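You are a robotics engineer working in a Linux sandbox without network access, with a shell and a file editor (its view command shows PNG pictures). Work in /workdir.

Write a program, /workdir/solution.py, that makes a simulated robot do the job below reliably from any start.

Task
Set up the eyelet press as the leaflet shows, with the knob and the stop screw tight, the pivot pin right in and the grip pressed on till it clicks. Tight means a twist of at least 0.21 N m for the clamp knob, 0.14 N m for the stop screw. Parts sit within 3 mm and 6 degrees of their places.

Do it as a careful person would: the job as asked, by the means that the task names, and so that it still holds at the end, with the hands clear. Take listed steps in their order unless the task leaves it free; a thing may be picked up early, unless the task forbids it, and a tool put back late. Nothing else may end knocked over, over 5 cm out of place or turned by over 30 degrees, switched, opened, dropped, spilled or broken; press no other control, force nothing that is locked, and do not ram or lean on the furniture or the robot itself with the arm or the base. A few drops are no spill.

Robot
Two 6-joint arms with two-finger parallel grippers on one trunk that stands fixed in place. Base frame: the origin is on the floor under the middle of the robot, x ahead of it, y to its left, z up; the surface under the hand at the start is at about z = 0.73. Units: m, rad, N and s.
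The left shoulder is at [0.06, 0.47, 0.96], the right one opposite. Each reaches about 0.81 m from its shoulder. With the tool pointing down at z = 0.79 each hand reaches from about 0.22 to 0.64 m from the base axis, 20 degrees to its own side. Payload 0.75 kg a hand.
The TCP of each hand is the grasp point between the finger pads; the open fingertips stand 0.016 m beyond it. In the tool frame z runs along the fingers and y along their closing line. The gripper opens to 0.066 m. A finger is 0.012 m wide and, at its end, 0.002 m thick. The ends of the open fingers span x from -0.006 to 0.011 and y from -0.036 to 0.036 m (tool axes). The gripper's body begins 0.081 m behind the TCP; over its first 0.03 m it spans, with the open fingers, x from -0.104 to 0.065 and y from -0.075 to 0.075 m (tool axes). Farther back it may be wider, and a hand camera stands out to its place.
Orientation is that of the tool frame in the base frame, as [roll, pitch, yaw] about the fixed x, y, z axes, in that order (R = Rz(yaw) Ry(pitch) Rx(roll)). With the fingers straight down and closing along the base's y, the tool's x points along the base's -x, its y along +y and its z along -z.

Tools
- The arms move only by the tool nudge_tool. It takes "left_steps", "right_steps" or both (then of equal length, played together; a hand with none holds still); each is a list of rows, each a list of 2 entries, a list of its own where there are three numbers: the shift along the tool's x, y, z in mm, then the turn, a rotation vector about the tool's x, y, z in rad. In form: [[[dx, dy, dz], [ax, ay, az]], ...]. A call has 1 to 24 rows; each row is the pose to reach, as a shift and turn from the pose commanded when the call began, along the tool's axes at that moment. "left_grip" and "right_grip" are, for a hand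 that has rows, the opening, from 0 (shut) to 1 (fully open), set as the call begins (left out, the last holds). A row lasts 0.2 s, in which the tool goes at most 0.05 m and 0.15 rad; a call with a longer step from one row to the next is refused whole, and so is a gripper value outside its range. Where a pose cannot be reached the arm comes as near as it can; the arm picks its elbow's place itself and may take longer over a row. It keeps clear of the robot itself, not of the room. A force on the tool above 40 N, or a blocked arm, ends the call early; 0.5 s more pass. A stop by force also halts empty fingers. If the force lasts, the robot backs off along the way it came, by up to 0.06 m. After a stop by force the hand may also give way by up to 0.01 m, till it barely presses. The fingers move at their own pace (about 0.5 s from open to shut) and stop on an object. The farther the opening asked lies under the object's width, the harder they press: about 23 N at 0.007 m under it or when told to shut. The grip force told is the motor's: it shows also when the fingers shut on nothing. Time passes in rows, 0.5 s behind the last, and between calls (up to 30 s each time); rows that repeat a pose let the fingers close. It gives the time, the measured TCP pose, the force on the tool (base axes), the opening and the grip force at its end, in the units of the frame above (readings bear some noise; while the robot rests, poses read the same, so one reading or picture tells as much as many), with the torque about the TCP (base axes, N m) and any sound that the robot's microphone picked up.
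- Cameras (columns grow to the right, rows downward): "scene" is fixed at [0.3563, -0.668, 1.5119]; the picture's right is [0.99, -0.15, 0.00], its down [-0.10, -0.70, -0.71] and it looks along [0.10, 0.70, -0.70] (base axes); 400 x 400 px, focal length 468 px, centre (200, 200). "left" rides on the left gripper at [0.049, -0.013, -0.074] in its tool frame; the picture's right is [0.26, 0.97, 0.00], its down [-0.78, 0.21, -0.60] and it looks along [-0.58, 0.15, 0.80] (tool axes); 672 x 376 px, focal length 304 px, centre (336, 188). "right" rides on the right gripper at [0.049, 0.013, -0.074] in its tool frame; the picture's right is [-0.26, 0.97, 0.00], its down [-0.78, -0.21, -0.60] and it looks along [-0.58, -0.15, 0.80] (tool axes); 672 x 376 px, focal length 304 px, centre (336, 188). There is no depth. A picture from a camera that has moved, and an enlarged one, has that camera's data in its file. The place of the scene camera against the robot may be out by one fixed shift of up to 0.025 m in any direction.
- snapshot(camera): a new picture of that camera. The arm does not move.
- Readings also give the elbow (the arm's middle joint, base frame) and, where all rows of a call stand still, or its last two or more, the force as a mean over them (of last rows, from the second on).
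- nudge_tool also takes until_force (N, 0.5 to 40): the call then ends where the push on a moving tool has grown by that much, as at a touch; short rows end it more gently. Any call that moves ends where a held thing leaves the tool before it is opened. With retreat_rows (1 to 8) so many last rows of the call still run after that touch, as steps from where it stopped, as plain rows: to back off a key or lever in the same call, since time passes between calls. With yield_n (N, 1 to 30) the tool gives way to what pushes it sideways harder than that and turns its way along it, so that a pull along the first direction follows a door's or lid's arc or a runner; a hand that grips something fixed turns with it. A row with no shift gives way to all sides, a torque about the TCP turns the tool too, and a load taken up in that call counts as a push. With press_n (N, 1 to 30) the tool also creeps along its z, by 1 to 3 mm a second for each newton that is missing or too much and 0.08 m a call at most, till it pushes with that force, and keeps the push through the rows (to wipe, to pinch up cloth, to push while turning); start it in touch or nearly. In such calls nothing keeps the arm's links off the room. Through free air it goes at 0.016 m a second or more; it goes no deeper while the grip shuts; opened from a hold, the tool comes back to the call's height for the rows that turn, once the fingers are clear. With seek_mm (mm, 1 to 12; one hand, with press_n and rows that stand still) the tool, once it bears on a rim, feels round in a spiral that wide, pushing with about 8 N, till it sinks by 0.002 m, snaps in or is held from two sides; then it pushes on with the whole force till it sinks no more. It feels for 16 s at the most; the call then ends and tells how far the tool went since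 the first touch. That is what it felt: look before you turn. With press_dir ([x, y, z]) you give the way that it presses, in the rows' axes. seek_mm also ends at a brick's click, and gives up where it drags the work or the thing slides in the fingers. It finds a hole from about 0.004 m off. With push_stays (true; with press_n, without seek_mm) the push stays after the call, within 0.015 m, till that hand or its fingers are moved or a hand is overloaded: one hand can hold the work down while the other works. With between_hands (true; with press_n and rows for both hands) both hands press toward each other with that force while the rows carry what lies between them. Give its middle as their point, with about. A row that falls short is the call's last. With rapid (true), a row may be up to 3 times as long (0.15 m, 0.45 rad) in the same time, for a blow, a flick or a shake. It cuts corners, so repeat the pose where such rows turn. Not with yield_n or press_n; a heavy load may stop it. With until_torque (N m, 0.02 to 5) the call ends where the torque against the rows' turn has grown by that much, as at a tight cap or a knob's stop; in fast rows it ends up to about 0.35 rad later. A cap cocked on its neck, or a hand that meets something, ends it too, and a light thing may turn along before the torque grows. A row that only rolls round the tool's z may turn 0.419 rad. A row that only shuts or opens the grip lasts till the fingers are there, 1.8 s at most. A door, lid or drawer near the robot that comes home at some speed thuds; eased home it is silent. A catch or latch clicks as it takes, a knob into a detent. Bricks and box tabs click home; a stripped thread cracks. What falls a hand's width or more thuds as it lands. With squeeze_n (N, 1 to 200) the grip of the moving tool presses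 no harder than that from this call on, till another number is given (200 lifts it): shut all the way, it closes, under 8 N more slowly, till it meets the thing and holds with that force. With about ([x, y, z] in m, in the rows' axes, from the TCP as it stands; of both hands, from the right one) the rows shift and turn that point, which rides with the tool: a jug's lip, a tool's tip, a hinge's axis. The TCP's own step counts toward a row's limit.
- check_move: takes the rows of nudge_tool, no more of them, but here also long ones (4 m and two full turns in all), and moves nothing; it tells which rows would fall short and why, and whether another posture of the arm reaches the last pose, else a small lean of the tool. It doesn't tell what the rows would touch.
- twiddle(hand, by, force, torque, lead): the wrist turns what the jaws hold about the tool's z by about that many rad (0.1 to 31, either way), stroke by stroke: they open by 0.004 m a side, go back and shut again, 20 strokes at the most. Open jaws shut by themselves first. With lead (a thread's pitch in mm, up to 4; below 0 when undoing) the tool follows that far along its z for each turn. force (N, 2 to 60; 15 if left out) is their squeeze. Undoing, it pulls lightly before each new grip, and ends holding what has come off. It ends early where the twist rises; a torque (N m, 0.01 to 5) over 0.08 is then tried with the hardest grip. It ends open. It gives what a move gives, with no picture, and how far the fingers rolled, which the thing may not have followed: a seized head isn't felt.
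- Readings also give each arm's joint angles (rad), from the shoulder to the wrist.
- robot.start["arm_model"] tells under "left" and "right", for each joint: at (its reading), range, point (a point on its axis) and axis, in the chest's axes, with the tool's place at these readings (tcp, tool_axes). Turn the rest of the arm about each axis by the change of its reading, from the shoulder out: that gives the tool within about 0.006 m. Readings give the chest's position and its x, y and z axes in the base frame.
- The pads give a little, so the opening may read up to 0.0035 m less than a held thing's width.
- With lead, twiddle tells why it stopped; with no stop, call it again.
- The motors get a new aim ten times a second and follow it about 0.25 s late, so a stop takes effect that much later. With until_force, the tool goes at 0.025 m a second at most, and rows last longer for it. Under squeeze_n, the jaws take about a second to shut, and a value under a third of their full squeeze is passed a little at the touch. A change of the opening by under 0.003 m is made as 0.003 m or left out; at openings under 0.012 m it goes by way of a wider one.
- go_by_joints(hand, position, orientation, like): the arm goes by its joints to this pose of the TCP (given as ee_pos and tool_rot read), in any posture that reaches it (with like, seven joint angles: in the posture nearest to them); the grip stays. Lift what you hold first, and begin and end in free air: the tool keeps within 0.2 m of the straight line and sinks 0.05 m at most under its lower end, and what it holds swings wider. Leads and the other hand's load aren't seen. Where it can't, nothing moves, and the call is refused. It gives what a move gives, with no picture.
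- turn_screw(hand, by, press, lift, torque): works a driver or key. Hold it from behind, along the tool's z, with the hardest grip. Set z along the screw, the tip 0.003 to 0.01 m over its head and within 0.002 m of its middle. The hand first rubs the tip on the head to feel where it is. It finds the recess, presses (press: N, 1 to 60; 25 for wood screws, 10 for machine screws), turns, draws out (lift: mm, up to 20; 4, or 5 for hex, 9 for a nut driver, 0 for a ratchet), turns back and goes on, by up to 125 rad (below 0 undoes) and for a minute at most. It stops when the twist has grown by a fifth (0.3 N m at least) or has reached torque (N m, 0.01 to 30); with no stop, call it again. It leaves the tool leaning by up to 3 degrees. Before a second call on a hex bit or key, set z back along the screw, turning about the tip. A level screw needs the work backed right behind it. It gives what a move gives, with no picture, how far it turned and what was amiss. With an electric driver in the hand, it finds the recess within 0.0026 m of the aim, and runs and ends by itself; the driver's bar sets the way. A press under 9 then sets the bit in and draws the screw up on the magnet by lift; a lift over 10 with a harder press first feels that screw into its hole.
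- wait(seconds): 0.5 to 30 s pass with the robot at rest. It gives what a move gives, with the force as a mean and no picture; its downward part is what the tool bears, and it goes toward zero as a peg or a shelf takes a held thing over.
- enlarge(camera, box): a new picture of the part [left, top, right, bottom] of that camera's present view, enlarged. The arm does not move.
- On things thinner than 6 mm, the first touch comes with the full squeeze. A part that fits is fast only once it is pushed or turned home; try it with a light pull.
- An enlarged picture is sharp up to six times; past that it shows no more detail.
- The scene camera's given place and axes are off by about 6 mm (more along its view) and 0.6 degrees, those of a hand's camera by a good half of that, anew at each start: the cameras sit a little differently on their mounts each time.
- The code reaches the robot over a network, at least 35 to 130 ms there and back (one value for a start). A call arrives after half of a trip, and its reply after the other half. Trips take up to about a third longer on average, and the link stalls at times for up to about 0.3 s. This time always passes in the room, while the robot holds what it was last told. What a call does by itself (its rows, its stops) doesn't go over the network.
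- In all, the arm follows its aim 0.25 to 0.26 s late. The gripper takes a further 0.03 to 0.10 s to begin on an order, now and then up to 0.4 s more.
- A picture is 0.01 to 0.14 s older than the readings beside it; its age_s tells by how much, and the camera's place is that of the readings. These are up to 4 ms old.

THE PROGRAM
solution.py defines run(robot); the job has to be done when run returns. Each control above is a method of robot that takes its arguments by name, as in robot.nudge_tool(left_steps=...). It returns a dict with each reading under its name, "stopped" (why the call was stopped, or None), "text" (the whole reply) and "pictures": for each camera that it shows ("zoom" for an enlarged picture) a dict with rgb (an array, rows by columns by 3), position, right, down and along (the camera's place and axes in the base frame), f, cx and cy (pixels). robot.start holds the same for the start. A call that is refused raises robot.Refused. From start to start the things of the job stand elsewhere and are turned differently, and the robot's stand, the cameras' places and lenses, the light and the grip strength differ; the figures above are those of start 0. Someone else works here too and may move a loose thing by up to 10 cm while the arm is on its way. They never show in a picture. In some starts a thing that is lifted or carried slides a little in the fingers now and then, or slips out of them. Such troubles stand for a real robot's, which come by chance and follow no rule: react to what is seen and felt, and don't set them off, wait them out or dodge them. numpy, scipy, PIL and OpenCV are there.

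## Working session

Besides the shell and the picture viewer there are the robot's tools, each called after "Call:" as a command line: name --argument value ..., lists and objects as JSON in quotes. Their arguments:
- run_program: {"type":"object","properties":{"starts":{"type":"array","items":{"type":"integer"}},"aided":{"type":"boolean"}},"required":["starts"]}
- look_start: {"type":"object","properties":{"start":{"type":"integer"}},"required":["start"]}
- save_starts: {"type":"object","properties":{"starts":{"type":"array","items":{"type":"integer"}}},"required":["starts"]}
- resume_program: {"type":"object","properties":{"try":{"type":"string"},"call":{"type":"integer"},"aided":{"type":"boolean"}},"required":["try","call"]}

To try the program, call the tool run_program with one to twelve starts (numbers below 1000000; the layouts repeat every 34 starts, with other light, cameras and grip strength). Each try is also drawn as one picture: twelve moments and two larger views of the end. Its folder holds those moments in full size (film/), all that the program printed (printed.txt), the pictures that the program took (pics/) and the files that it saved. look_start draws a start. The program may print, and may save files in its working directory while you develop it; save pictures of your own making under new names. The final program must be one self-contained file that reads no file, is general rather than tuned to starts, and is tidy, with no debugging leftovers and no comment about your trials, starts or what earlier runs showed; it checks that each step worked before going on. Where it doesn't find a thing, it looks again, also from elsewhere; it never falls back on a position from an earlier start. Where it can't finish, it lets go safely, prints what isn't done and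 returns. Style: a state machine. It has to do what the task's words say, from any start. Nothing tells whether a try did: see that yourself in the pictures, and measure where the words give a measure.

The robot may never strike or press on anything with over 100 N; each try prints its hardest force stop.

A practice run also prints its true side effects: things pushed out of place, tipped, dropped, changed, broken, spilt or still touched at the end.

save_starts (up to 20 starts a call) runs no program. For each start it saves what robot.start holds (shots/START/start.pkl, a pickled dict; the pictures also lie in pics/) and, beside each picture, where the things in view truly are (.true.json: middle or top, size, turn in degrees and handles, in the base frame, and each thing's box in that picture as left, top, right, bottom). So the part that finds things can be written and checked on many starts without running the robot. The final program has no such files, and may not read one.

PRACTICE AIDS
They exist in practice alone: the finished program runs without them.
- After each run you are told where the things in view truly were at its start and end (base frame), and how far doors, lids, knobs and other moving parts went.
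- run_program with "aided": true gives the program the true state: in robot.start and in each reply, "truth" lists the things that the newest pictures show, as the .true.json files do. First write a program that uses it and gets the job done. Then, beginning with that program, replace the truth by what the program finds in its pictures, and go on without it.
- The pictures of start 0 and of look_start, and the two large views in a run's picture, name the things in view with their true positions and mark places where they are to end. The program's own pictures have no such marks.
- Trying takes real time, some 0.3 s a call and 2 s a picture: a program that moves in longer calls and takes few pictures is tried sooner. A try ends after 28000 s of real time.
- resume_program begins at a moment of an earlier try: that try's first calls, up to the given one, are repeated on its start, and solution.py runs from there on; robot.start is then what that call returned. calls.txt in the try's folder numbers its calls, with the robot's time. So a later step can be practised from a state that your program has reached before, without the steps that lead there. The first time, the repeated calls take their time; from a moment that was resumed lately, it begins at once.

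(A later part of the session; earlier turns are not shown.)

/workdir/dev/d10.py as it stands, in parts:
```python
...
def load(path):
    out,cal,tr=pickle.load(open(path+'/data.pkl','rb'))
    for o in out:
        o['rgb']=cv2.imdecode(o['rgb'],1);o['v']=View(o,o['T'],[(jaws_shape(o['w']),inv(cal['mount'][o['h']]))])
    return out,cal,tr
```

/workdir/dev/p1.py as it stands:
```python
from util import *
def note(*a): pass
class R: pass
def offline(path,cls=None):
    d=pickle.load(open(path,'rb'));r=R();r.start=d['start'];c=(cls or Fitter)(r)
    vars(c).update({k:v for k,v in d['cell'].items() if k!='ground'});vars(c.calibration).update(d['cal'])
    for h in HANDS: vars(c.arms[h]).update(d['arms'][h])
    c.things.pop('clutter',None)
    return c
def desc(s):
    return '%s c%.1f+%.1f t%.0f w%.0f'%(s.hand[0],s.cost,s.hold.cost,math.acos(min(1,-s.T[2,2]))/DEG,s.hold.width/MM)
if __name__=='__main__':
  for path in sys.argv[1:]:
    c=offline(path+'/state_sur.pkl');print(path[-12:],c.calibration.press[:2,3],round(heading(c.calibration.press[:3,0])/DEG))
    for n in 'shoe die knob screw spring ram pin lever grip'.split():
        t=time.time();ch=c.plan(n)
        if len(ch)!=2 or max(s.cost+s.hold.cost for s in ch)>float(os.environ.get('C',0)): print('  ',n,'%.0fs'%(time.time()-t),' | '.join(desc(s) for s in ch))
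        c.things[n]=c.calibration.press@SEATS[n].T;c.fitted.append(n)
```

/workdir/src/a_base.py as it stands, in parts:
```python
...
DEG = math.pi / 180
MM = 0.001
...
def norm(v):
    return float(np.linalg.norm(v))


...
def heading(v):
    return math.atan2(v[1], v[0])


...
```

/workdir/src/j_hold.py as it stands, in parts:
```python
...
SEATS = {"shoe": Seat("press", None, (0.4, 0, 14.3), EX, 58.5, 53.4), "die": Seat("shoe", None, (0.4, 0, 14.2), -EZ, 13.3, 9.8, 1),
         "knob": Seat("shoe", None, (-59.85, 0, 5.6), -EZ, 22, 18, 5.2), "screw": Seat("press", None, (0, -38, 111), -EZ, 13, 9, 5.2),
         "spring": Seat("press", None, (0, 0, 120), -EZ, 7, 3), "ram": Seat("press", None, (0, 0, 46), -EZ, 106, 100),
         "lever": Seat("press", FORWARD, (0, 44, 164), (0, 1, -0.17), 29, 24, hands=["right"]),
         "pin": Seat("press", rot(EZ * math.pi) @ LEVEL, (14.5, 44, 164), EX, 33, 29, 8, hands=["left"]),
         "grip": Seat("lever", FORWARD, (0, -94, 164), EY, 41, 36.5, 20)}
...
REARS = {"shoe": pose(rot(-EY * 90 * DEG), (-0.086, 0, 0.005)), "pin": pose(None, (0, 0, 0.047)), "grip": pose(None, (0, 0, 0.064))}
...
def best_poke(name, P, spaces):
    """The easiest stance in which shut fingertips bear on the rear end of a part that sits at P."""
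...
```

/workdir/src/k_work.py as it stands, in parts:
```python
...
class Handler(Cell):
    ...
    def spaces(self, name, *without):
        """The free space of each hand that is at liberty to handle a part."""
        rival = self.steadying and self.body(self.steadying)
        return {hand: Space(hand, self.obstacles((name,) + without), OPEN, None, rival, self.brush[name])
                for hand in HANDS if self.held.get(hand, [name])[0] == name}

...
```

```bash
cd /workdir && cat dev/p2.py && cat src/e_plan.py && ls runs/*/state_sur.pkl | awk -F/ '{print $2}' | awk -F_start '{a[$2]=$1} END{for(k in a) printf "%s_start%s ", a[k], k}'
```

```text
from p1 import *
import collections
def why(c,n,places,hands=HANDS):
    names={id(v):k for k,v in SHAPES.items()}
    for h in hands:
        sp=Space(h,c.obstacles((n,)),OPEN);cnt=collections.Counter()
        for pl in places:
          for H in holds(n):
            for A in alike(n,pl.P):
                T=A@inv(H.G)
                if T[2,2]>(.2 if pl.seated else -.3) or abs(T[2,1])>pl.slant: continue
                s=Stance(h,H,T,pl);w=round(H.width/MM)
                if s.q is None: cnt[w,'far']+=1;continue
                if s.cost==math.inf: cnt[w,'q3' if s.q[2]<.5 else 'q5' if abs(s.q[4])<.25 else 'lim%d'%np.argmax(np.maximum(EASY_LOW-s.q,s.q-EASY_HIGH))]+=1;continue
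                if sp.crowding(s.q,H.width+.007)==math.inf:
                    B,r=body_balls(h,s.q,H.width+.007);g={'bench':(B[:,2]-r).min()-BENCH_Z,'stand':(off_stand(B)-r).min()-.005}
                    for sh,back,_ in sp.obstacles: g[names[id(sh)]]=(sh.distance(apply(back,B))-r).min()
                    cnt[w,min(g,key=g.get)]+=1;continue
                s.check(sp);cnt[w,'ok' if s.cost<math.inf else 'passage']+=1
        print('     ',n,h,dict(cnt))


# ---------------------------------------------------------------- planning

BENCH_Z = 0.73
STAND_X, STAND_Z = 0.18, 0.835
STAND = (boxes_shape((-200, STAND_X / MM, -600, 600, 0, STAND_Z / MM)), UPRIGHT)
EASY_LOW = np.array([-2.9, -1.6, 0.45, -2.93, 0.2, -2.9])
EASY_HIGH = np.array([2.9, 1.19, 2.95, 2.93, 2.08, 2.9])
LEVERS = np.array([0.5, 0.55, 0.45, 0.28, 0.3, 0.28])
CAMERA = {"left": pose(rot(np.array([-31.15, -23.99, 72.43]) * DEG), (0.0478, -0.0132, -0.0745)),
          "right": pose(rot(np.array([-25.67, -33.39, 100.78]) * DEG), (0.0483, 0.0124, -0.0753))}


@lru_cache(maxsize=64)
def hand_balls(hand, width_mm):
    """Rows (x, y, z, radius) in the tool's axes that cover the gripper."""
    balls = []
    for z in (16.5, 13, 9, 4, -2, -9, -17, -27, -38, -50, -62, -75):
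        back, front = np.interp(z, (-75, -51, 16.5), (-24, -27, -3.3)), np.interp(z, (-75, -50, -38, 16.5), (22, 27, 18, 7))
        inner, outer = 0.09 * (16.5 - z), np.interp(z, (-60, -41, -26, 16.5), (27.5, 25.5, 20, 1.6))
        for x in np.linspace(back, front, 3 if z > -5 else 5):
            balls += [(x, side * (width_mm / 2 + y), z, np.clip((2 - z) / 11, 0, 3.5)) for y in (inner, outer) for side in (1, -1)]
    balls += [(x * (19 if abs(y) < 50 else 9), y, -94, 15) for x in (-1, 1) for y in range(-63, 64, 18)]
    balls += [(-10, 0, z, 33) for z in (-122, -145, -170)] + [(0, 0, -198, 36), (-48, 0, -127, 17)]
    balls += [(x, y, z, 13) for x, z in ((-98, -108), (-103, -119), (-86, -115), (-73, -126)) for y in (-12, 0, 12)]
    balls += [(53, 14 * SIDE[hand], -83, 14), (36, 12 * SIDE[hand], -90, 9), (-31, 0, -96, 12)]
    return np.array(balls) * MM


def body_balls(hand, q, width, held=None):
    """Centres and radii of the balls that cover an arm, and what it holds, at the joint angles q."""
    points, _, T = joint_frames(hand, q)
    balls = hand_balls(hand, round(width / MM))
    if held is not None:
        balls = np.vstack([balls, np.c_[held, np.zeros(len(held))]])
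    limbs = np.vstack([np.linspace(points[2], points[4], 9)[1:], np.linspace(points[1], points[2], 6)[2:]])
    return np.vstack([apply(T, balls[:, :3]), limbs]), np.r_[balls[:, 3], np.full(len(limbs), 0.04)]


def off_stand(P):
    """Distance of an arm's balls from the robot's stand and, but for the upper arm's, from the feet of the arms."""
    feet = np.maximum(np.hypot(P[:, 0] - 0.06, np.abs(P[:, 1]) - 0.47) - 0.075, P[:, 2] - 0.97)
    feet[-4:] = 1
    return np.minimum(np.maximum(P[:, 0] - STAND_X, P[:, 2] - STAND_Z), feet)


def strain(q, slack=0.0):
    """A cost that grows as a posture nears the ends of the arm's range."""
    if not comfortable(q, slack):
        return math.inf
    excess = np.maximum([q[1] - 1, 0.95 - q[2], q[2] - 2.6, 0.6 - q[4], q[4] - 1.8, abs(q[3]) - 2.2, abs(q[5]) - 2.5], 0)
    return 8 * excess @ excess + 0.3 * q[3] ** 2 + 0.05 * q[5] ** 2


def comfortable(q, slack=0.0):
    """Whether a posture keeps off the joint limits, the stretched elbow and the straight wrist."""
    return q is not None and (q > EASY_LOW + slack).all() and (q < EASY_HIGH - slack).all()


class Space:
    """The free space of one arm: obstacles are (shape, pose) pairs, which it may brush so deep, and rival is the other arm's balls."""

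    def __init__(self, hand, obstacles, width, held=None, rival=None, brush=0.0):
        self.hand, self.width, self.held, self.rival, self.brush = hand, width, held, rival, brush
        self.obstacles = [(shape, inv(T), apply(T, shape.middle)) for shape, T in obstacles]

    def room(self, q, width=None):
        """The smallest gap between the arm and anything else."""
        P, r = body_balls(self.hand, q, self.width if width is None else width, self.held)
        least = min((P[:, 2] - r).min() - BENCH_Z, (off_stand(P) - r).min(), 0.06)
        for shape, back, middle in self.obstacles:
            near = np.linalg.norm(P - middle, axis=1) - r < shape.radius + max(least, 0)
            if near.any():
                least = min(least, (shape.distance(apply(back, P[near])) - r[near]).min())
        if self.rival is not None:
            least = min(least, (cdist(P, self.rival[0]) - r[:, None] - self.rival[1]).min() - 0.008)
        return least

    def crowding(self, q, width, least=0.001):
        """A cost that grows as the arm nears other things; infinite where it would touch one."""
        P, r = body_balls(self.hand, q, width)
        gaps = [P[:, 2] - r - BENCH_Z, off_stand(P) - r - 0.005]
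        if min(g.min() for g in gaps) < least:
            return math.inf
        for shape, back, middle in self.obstacles:
            near = np.linalg.norm(P - middle, axis=1) - r < shape.radius + 0.012
            if near.any():
                gaps.append(np.ones(len(P)))
                gaps[-1][near] = shape.distance(apply(back, P[near])) - r[near] + self.brush
        if self.rival is not None:
            gaps.append((cdist(P, self.rival[0]) - self.rival[1]).min(1) - r - 0.008)
        gaps = np.array(gaps)
        gaps = np.r_[gaps[:, r < 0.005].min(1), gaps[:, r >= 0.005].min(1) / 2]
        return np.exp(-gaps / 0.0025).sum() * 4 if gaps.min() > least else math.inf

    def passable(self, a, b, margin):
        n = int(np.abs((b - a) * [0.6, 0.6, 0.5, 0.2, 0.25, 0.12]).sum() / 0.015) + 2
        order = sorted(range(1, n), key=lambda i: -(i & -i))
        return all(self.room(a + (b - a) * i / n) > margin for i in order)

    def raised(self, q, height):
        """A posture above q, drawn toward the shoulder as far as the arm's length demands."""
        T = forward(self.hand, q)
        inward = unit((SHOULDER[self.hand] - T[:3, 3]) * [1, 1, 0])
        for draw in (0, 0.04, 0.08, 0.15):
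            above = inverse(self.hand, shifted(T, EZ * height + inward * draw))
            if comfortable(above) and np.abs(above - q).max() < 1.5:
                return above
        return q - [0, 2 * height, 0, 0, 0, 0]

    def escape(self, q, margin):
        """Postures that lead from q by short steps to where there is more room."""
        path = [q]
        while len(path) < 8 and (room := self.room(path[-1])) < 1.3 * margin:
            T, options = forward(self.hand, path[-1]), []
            for d in itertools.product((-1, 0, 1), (-1, 0, 1), (1, 0)):
                step, beyond = (inverse(self.hand, shifted(T, unit(d) * length)) for length in (0.01, 0.03))
                if comfortable(step) and comfortable(beyond) and np.abs(step - path[-1]).max() < 0.3:
                    gain = self.room(step) - room
                    options.append((min(gain, 10 * gain) + (self.room(beyond) - room) / 2, step))
            gain, step = max(options, key=lambda option: option[0], default=(0, q))
            if gain < 0.001:
                break
            path.append(step)
        return path

    def skim(self, a, b, margin):
        """A posture, if there is one, up to which a part can be carried low, where a fall does little harm."""
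        A, B = forward(self.hand, a), forward(self.hand, b)
        for share in (0.9, 0.75, 0.6, 0.45, 0.3) * bool(self.held is not None and B[2, 3] > A[2, 3] + 0.04):
            q = inverse(self.hand, shifted(A, gap(A, B)[0] * (share, share, 0)))
            if comfortable(q) and self.room(q) > margin and self.passable(a, q, 0.8 * margin):
                if self.passable(q, self.raised(q, 0.16), margin):
                    return [q]
        return []

    def route(self, a, b, margin):
        """Postures that lead from a to b through free space, the closer together the less room there is; or None."""
        out, back = self.escape(a, margin), self.escape(b, margin)
        out += self.skim(out[-1], back[-1], margin)
        between = self.connect(out[-1], back[-1], margin)
        if between is None:
            return None
        path = [a]
        for q in out[1:] + between + back[-2::-1]:
            while (left := norm((q - path[-1]) * LEVERS)) > 1e-6:
                path.append(path[-1] + (q - path[-1]) * min(1, np.clip(1.2 * self.room(path[-1]), 0.007, 0.034) / left))
        return path[1:-1] + [b]

    def connect(self, a, b, margin):
        """Corners of a way from a to b that keeps the margin, as far as its ends allow; or None."""
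        least = min(self.room(a), self.room(b))
        margin = min(margin, 0.8 * least - 0.0005, least - 0.0005)
        if self.passable(a, b, margin):
            return [b]
        for height in (0.04, 0.09, 0.16, 0.24):
            path = [a, self.raised(a, height), self.raised(b, height), b]
            if all(self.passable(p, q, margin) for p, q in zip(path, path[1:])):
                return path[1:]
        return self.explore(a, b, margin) or self.explore(a, b, min(margin, margin / 2))

    def explore(self, a, b, margin):
        """Grows a random tree from each end until the two meet."""
        rng = np.random.default_rng(1)
        low = np.maximum(np.minimum(a, b) - [0.6, 0.9, 0.6, 0.8, 0.5, 0.8], EASY_LOW)
        high = np.minimum(np.maximum(a, b) + [0.3, 0.1, 0.6, 0.8, 0.5, 0.8], EASY_HIGH)
        trees = [[[a]], [[b]]]
        for k in range(1500):
            own, other = trees[k % 2], trees[1 - k % 2]
            aim = rng.uniform(low, high)
            branch = min(own, key=lambda p: norm(p[-1] - aim))
            tip = branch[-1] + (aim - branch[-1]) * min(1, rng.uniform(0.1, 0.6) / norm(aim - branch[-1]))
            if self.room(tip) > margin and self.passable(branch[-1], tip, margin):
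                own.append(branch + [tip])
                mate = min(other, key=lambda p: norm(p[-1] - tip))
                if self.passable(tip, mate[-1], margin):
                    path = own[-1] + mate[::-1]
                    return (path[::-1] if k % 2 else path)[1:]
        return None
038_start0 038_start1 038_start2 038_start3 038_start4 039_start5 037_start6 039_start7 037_start8 035_start9 038_start10 033_start11 039_start12 038_start13 039_start14 039_start15 039_start16 035_start17 039_start18 039_start19 
```

```bash
cd /workdir && cat dev/p1.py | head -30; cat > dev/p19.py <<'E'
from p2 import *
runs="038_start0 038_start1 038_start2 038_start3 038_start4 039_start5 037_start6 039_start7 037_start8 035_start9 038_start10 033_start11 039_start12 038_start13 039_start14 039_start15 039_start16 035_start17 039_start18 039_start19".split()
for r in runs:
    c=offline('/workdir/runs/'+r)
    if isinstance(c,tuple): c=c[0]
    P=c.calibration.press;out=[]
    for n in SEATS:
        c.things[n]=P@SEATS[n].T
        if n in REARS:
            s=best_poke(n,c.things[n],c.spaces(n))
            out.append('%s %s'%(n,'NONE' if s is None else '%s c%.1f lean%.0f tilt%.0f'%(s.hand[0],s.cost,math.acos(abs(s.hold.G[2,2]))/DEG,math.acos(-s.T[2,2])/DEG)))
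    print(r,np.round(P[:2,3],2),round(heading(P[:3,0])/DEG),*out)
E
cd dev && time python p19.py
```

```text
from util import *
def note(*a): pass
class R: pass
def offline(path,cls=None):
    d=pickle.load(open(path,'rb'));r=R();r.start=d['start'];c=(cls or Fitter)(r)
    vars(c).update({k:v for k,v in d['cell'].items() if k!='ground'});vars(c.calibration).update(d['cal'])
    for h in HANDS: vars(c.arms[h]).update(d['arms'][h])
    c.things.pop('clutter',None)
    return c
def desc(s):
    return '%s c%.1f+%.1f t%.0f w%.0f'%(s.hand[0],s.cost,s.hold.cost,math.acos(min(1,-s.T[2,2]))/DEG,s.hold.width/MM)
if __name__=='__main__':
  for path in sys.argv[1:]:
    c=offline(path+'/state_sur.pkl');print(path[-12:],c.calibration.press[:2,3],round(heading(c.calibration.press[:3,0])/DEG))
    for n in 'shoe die knob screw spring ram pin lever grip'.split():
        t=time.time();ch=c.plan(n)
        if len(ch)!=2 or max(s.cost+s.hold.cost for s in ch)>float(os.environ.get('C',0)): print('  ',n,'%.0fs'%(time.time()-t),' | '.join(desc(s) for s in ch))
        c.things[n]=c.calibration.press@SEATS[n].T;c.fitted.append(n)Traceback (most recent call last):
  File "/workdir/dev/p19.py", line 4, in <module>
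    c=offline('/workdir/runs/'+r)
  File "/workdir/dev/p1.py", line 5, in offline
    d=pickle.load(open(path,'rb'));r=R();r.start=d['start'];c=(cls or Fitter)(r)
                  ~~~~^^^^^^^^^^^
IsADirectoryError: [Errno 21] Is a directory: '/workdir/runs/038_start0'

real	0m1.122s
user	0m0.991s
sys	0m0.076s
```

```bash
cd /workdir/dev && sed -i "s#'/workdir/runs/'+r)#'/workdir/runs/'+r+'/state_sur.pkl')#" p19.py && time python p19.py
```

```text
038_start0 [ 0.55 -0.04] 14 shoe r c0.6 lean45 tilt47 pin l c0.7 lean15 tilt76 grip r c0.6 lean15 tilt77
038_start1 [0.45 0.1 ] 13 shoe r c0.4 lean45 tilt45 pin l c0.7 lean15 tilt76 grip r c0.7 lean15 tilt79
038_start2 [ 0.58 -0.03] 11 shoe r c0.5 lean45 tilt47 pin l c0.7 lean15 tilt76 grip r c0.7 lean15 tilt79
038_start3 [0.46 0.  ] -4 shoe r c0.5 lean45 tilt45 pin r c0.7 lean15 tilt75 grip r c0.8 lean15 tilt86
038_start4 [0.51 0.02] -8 shoe r c0.5 lean45 tilt45 pin r c0.5 lean30 tilt64 grip r c0.9 lean15 tilt86
039_start5 [0.54 0.02] 33 shoe r c0.5 lean60 tilt52 pin l c0.6 lean15 tilt79 grip r c0.5 lean45 tilt69
037_start6 [ 0.52 -0.08] -4 shoe r c0.5 lean45 tilt47 pin r c0.7 lean15 tilt83 grip r c0.7 lean15 tilt86
039_start7 [ 0.5  -0.13] 3 shoe r c0.5 lean45 tilt52 pin l c0.8 lean15 tilt79 grip r c0.7 lean0 tilt90
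037_start8 [0.5  0.02] 7 shoe l c0.5 lean45 tilt45 pin l c0.7 lean15 tilt83 grip r c0.6 lean15 tilt83
035_start9 [ 0.39 -0.06] 1 shoe NONE pin l c0.7 lean15 tilt83 grip r c0.7 lean15 tilt90
038_start10 [0.43 0.17] 33 shoe r c0.4 lean45 tilt45 pin l c0.5 lean15 tilt75 grip r c0.8 lean30 tilt76
033_start11 [0.45 0.09] 9 shoe r c0.4 lean45 tilt45 pin l c0.7 lean15 tilt83 grip r c0.7 lean15 tilt83
039_start12 [ 0.54 -0.12] 12 shoe r c0.7 lean45 tilt52 pin l c0.6 lean30 tilt69 grip r c0.5 lean15 tilt76
038_start13 [0.5  0.11] 5 shoe l c0.5 lean45 tilt47 pin l c0.9 lean15 tilt86 grip r c0.7 lean15 tilt79
039_start14 [ 0.44 -0.04] 4 shoe l c0.5 lean45 tilt45 pin l c0.7 lean15 tilt83 grip r c0.6 lean15 tilt86
039_start15 [0.39 0.16] 13 shoe l c0.2 lean60 tilt41 pin l c0.6 lean15 tilt86 grip r c0.7 lean15 tilt83
039_start16 [0.4 0.1] 6 shoe l c0.3 lean60 tilt33 pin l c0.7 lean15 tilt86 grip r c0.8 lean15 tilt86
035_start17 [0.38 0.12] 12 shoe NONE pin l c0.6 lean15 tilt86 grip r c0.7 lean15 tilt83
039_start18 [0.44 0.04] -1 shoe r c0.5 lean45 tilt45 pin r c0.7 lean15 tilt76 grip r c0.8 lean15 tilt86
039_start19 [ 0.41 -0.18] 6 shoe r c0.5 lean60 tilt33 pin r c0.9 lean15 tilt86 grip r c0.5 lean0 tilt90
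real	0m9.675s
user	0m9.566s
sys	0m0.072s
```

```bash
cd /workdir && for d in runs/03[5-9]_start*; do if grep -q "seated pin" $d/log.txt; then echo -n "$d: "; grep -B8 "seated pin" $d/log.txt | grep " step " | tail -2 | sed 's/^\[[0-9]*\] //; s/ \[.*//' | tr '\n' '|'; grep "PLAN pin" $d/log.txt | tail -1 | cut -d' ' -f4- | tr '\n' ' '; grep "seated pin" $d/log.txt | sed 's/^\[[0-9]*\] seated pin [0-9.]* [0-9]* \[ *//; s/ .*//' | head -3| tr '\n' ' '; echo -n " grip: "; grep "seated grip" $d/log.txt | sed 's/^\[[0-9]*\] seated grip [0-9.]* [0-9]* //; s/\].*/]/; s/  */ /g' | head -1 | tr '\n' ' '; grep -B3 "heard" $d/log.txt | grep " step " | tail -1 | sed 's/^\[[0-9]*\] //; s/ \[.*//'; echo; fi; done | grep .
```

```text
runs/035_start17: step 6 0 6.32|step 0 4 0.614|l c0.2+0.0 t26 -0.39 -0.41  grip: [ 0.43 -1.57 -0.78] step 0 8 0.937
runs/035_start9: step 6 0 6.27|step 0 4 0.114|l c0.6+0.0 t49 -0.46 -0.73 -0.13  grip: [ 0.25 -2.83 -0.38] 
runs/037_start4: step 6 0 5.93|step 0 4 -0.0958|l c0.3+0.0 t32 -0.25  grip: step 0 14 -13.2
runs/038_start0: step 6 0 9.56|step 0 4 -0.291|l c0.4+0.0 t30 -0.47 -0.25  grip: [ 0.75 -2.11 -0.98] step 0 11 0.488
runs/038_start1: step 6 0 6.64|step 0 4 2.05|l c1.2+0.0 t32 -2.63 -0.29 -0.83  grip: [ 0.34 -1.35 -0.47] step 0 11 -1.09
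runs/038_start10: step 6 4 8.58|step 0 4 2.57|l c1.3+0.0 t32 -3.2 -0.27 -0.94  grip: [ 0.14 -1.52 -0.76] step 0 8 2.05
runs/038_start3: step 6 0 6.85|step 0 4 4.79|l c1.4+0.0 t75 -5.47 -0.62 -0.46  grip: [ 0.56 -1.33 -0.9 ] step 0 11 -0.398
runs/038_start4: step 6 0 8.35|step 0 4 0.21|l c0.4+0.0 t31 -0.36 -0.5  grip: [ 0.9 -1.92 -1.11] step 0 8 0.454
runs/039_start12: step 6 0 6.86|step 0 4 1.02|l c0.8+0.0 t52 -0.56 -0.2  grip: [ 0.42 -1.39 -0.64] step 0 4 1.59
runs/039_start14: step 6 7 0.131|step 0 4 -0.308|l c1.5+0.0 t60 -0.4 -0.47  grip: [ 0.81 -2.08 -1.02] step 0 11 0.645
runs/039_start18: step 6 0 7.31|step 0 4 0.128|l c1.4+0.0 t60 -0.71 -0.31 -0.53  grip: [-0.49 -1.81 0.25] step 0 4 2.46
runs/039_start19: step 6 0 8.57|step 0 4 0.931|l c1.3+0.0 t48 -0.65 -1.01 -0.13  grip: [ 0.76 -1.63 -0.72] step 0 8 -0.394
runs/039_start5: step 6 0 7.34|step 0 4 1.53|l c1.4+0.0 t32 -1.91 -1.86 -1.88  grip: 
```

View /workdir/runs/039_start5/dbg/0939_210_seated_pin.jpg

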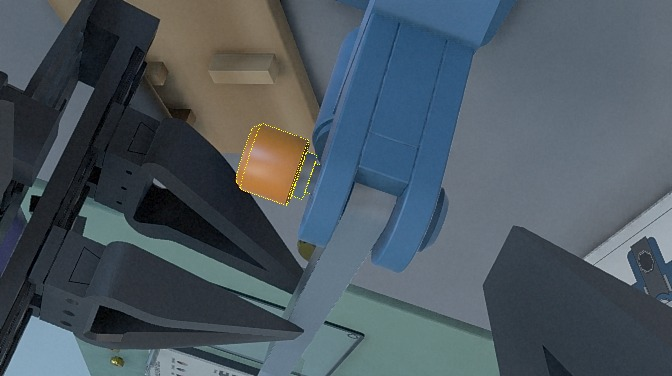

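```bash
cd /workdir/dev && cat > p18.py <<'E'
from p1 import *
import glob
for r in sorted(glob.glob('/workdir/runs/03[589]_start*')):
    try: d=pickle.load(open(r+'/state_end.pkl','rb'))
    except Exception as e: continue
    t=d['extra']
    if 'grip' not in d['cell']['placed']: continue
    g,l,p=[np.array(t[k]['centre']) for k in('lever grip','press lever','pivot pin')]
    f=[v for k,v in t.items() if 'frame' in k or k=='eyelet press']
    y=f[0]['yaw']*DEG if f else 0
    print(r[-11:],'grip-lever %.1f'%(norm(g-l)/MM),t['lever grip']['at'],t['press lever']['at'],'tilt',t['press lever']['tilt'],t['lever grip']['tilt'], 'pin-lever',np.round((p-l)@d['cal']['press'][:3,:3]/MM,1))
E
python p18.py
```

```text
035_start17 grip-lever 89.1 601 601 tilt 91 91 pin-lever [-9.1 83.6  0. ]
/035_start9 grip-lever 88.0 909 909 tilt 91 91 pin-lever [-8.8 84.1  0. ]
/038_start0 grip-lever 88.3 1229 1229 tilt 91 91 pin-lever [-8.6 83.4  0. ]
/038_start1 grip-lever 89.3 944 944 tilt 91 91 pin-lever [-9.  83.3  0. ]
038_start10 grip-lever 88.8 974 974 tilt 91 91 pin-lever [-8.3 82.8  0. ]
/038_start3 grip-lever 88.1 1029 1029 tilt 91 91 pin-lever [-10.1  83.5   0. ]
/038_start4 grip-lever 88.0 847 847 tilt 91 91 pin-lever [-9.1 83.6  0. ]
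039_start12 grip-lever 88.5 781 781 tilt 91 91 pin-lever [-8.  84.4  0. ]
039_start14 grip-lever 88.3 753 753 tilt 91 91 pin-lever [-10.7  83.8   0. ]
039_start18 grip-lever 89.0 714 714 tilt 91 91 pin-lever [-10.   82.9   0. ]
039_start19 grip-lever 88.4 711 711 tilt 91 91 pin-lever [-6.8 84.3  0. ]
```

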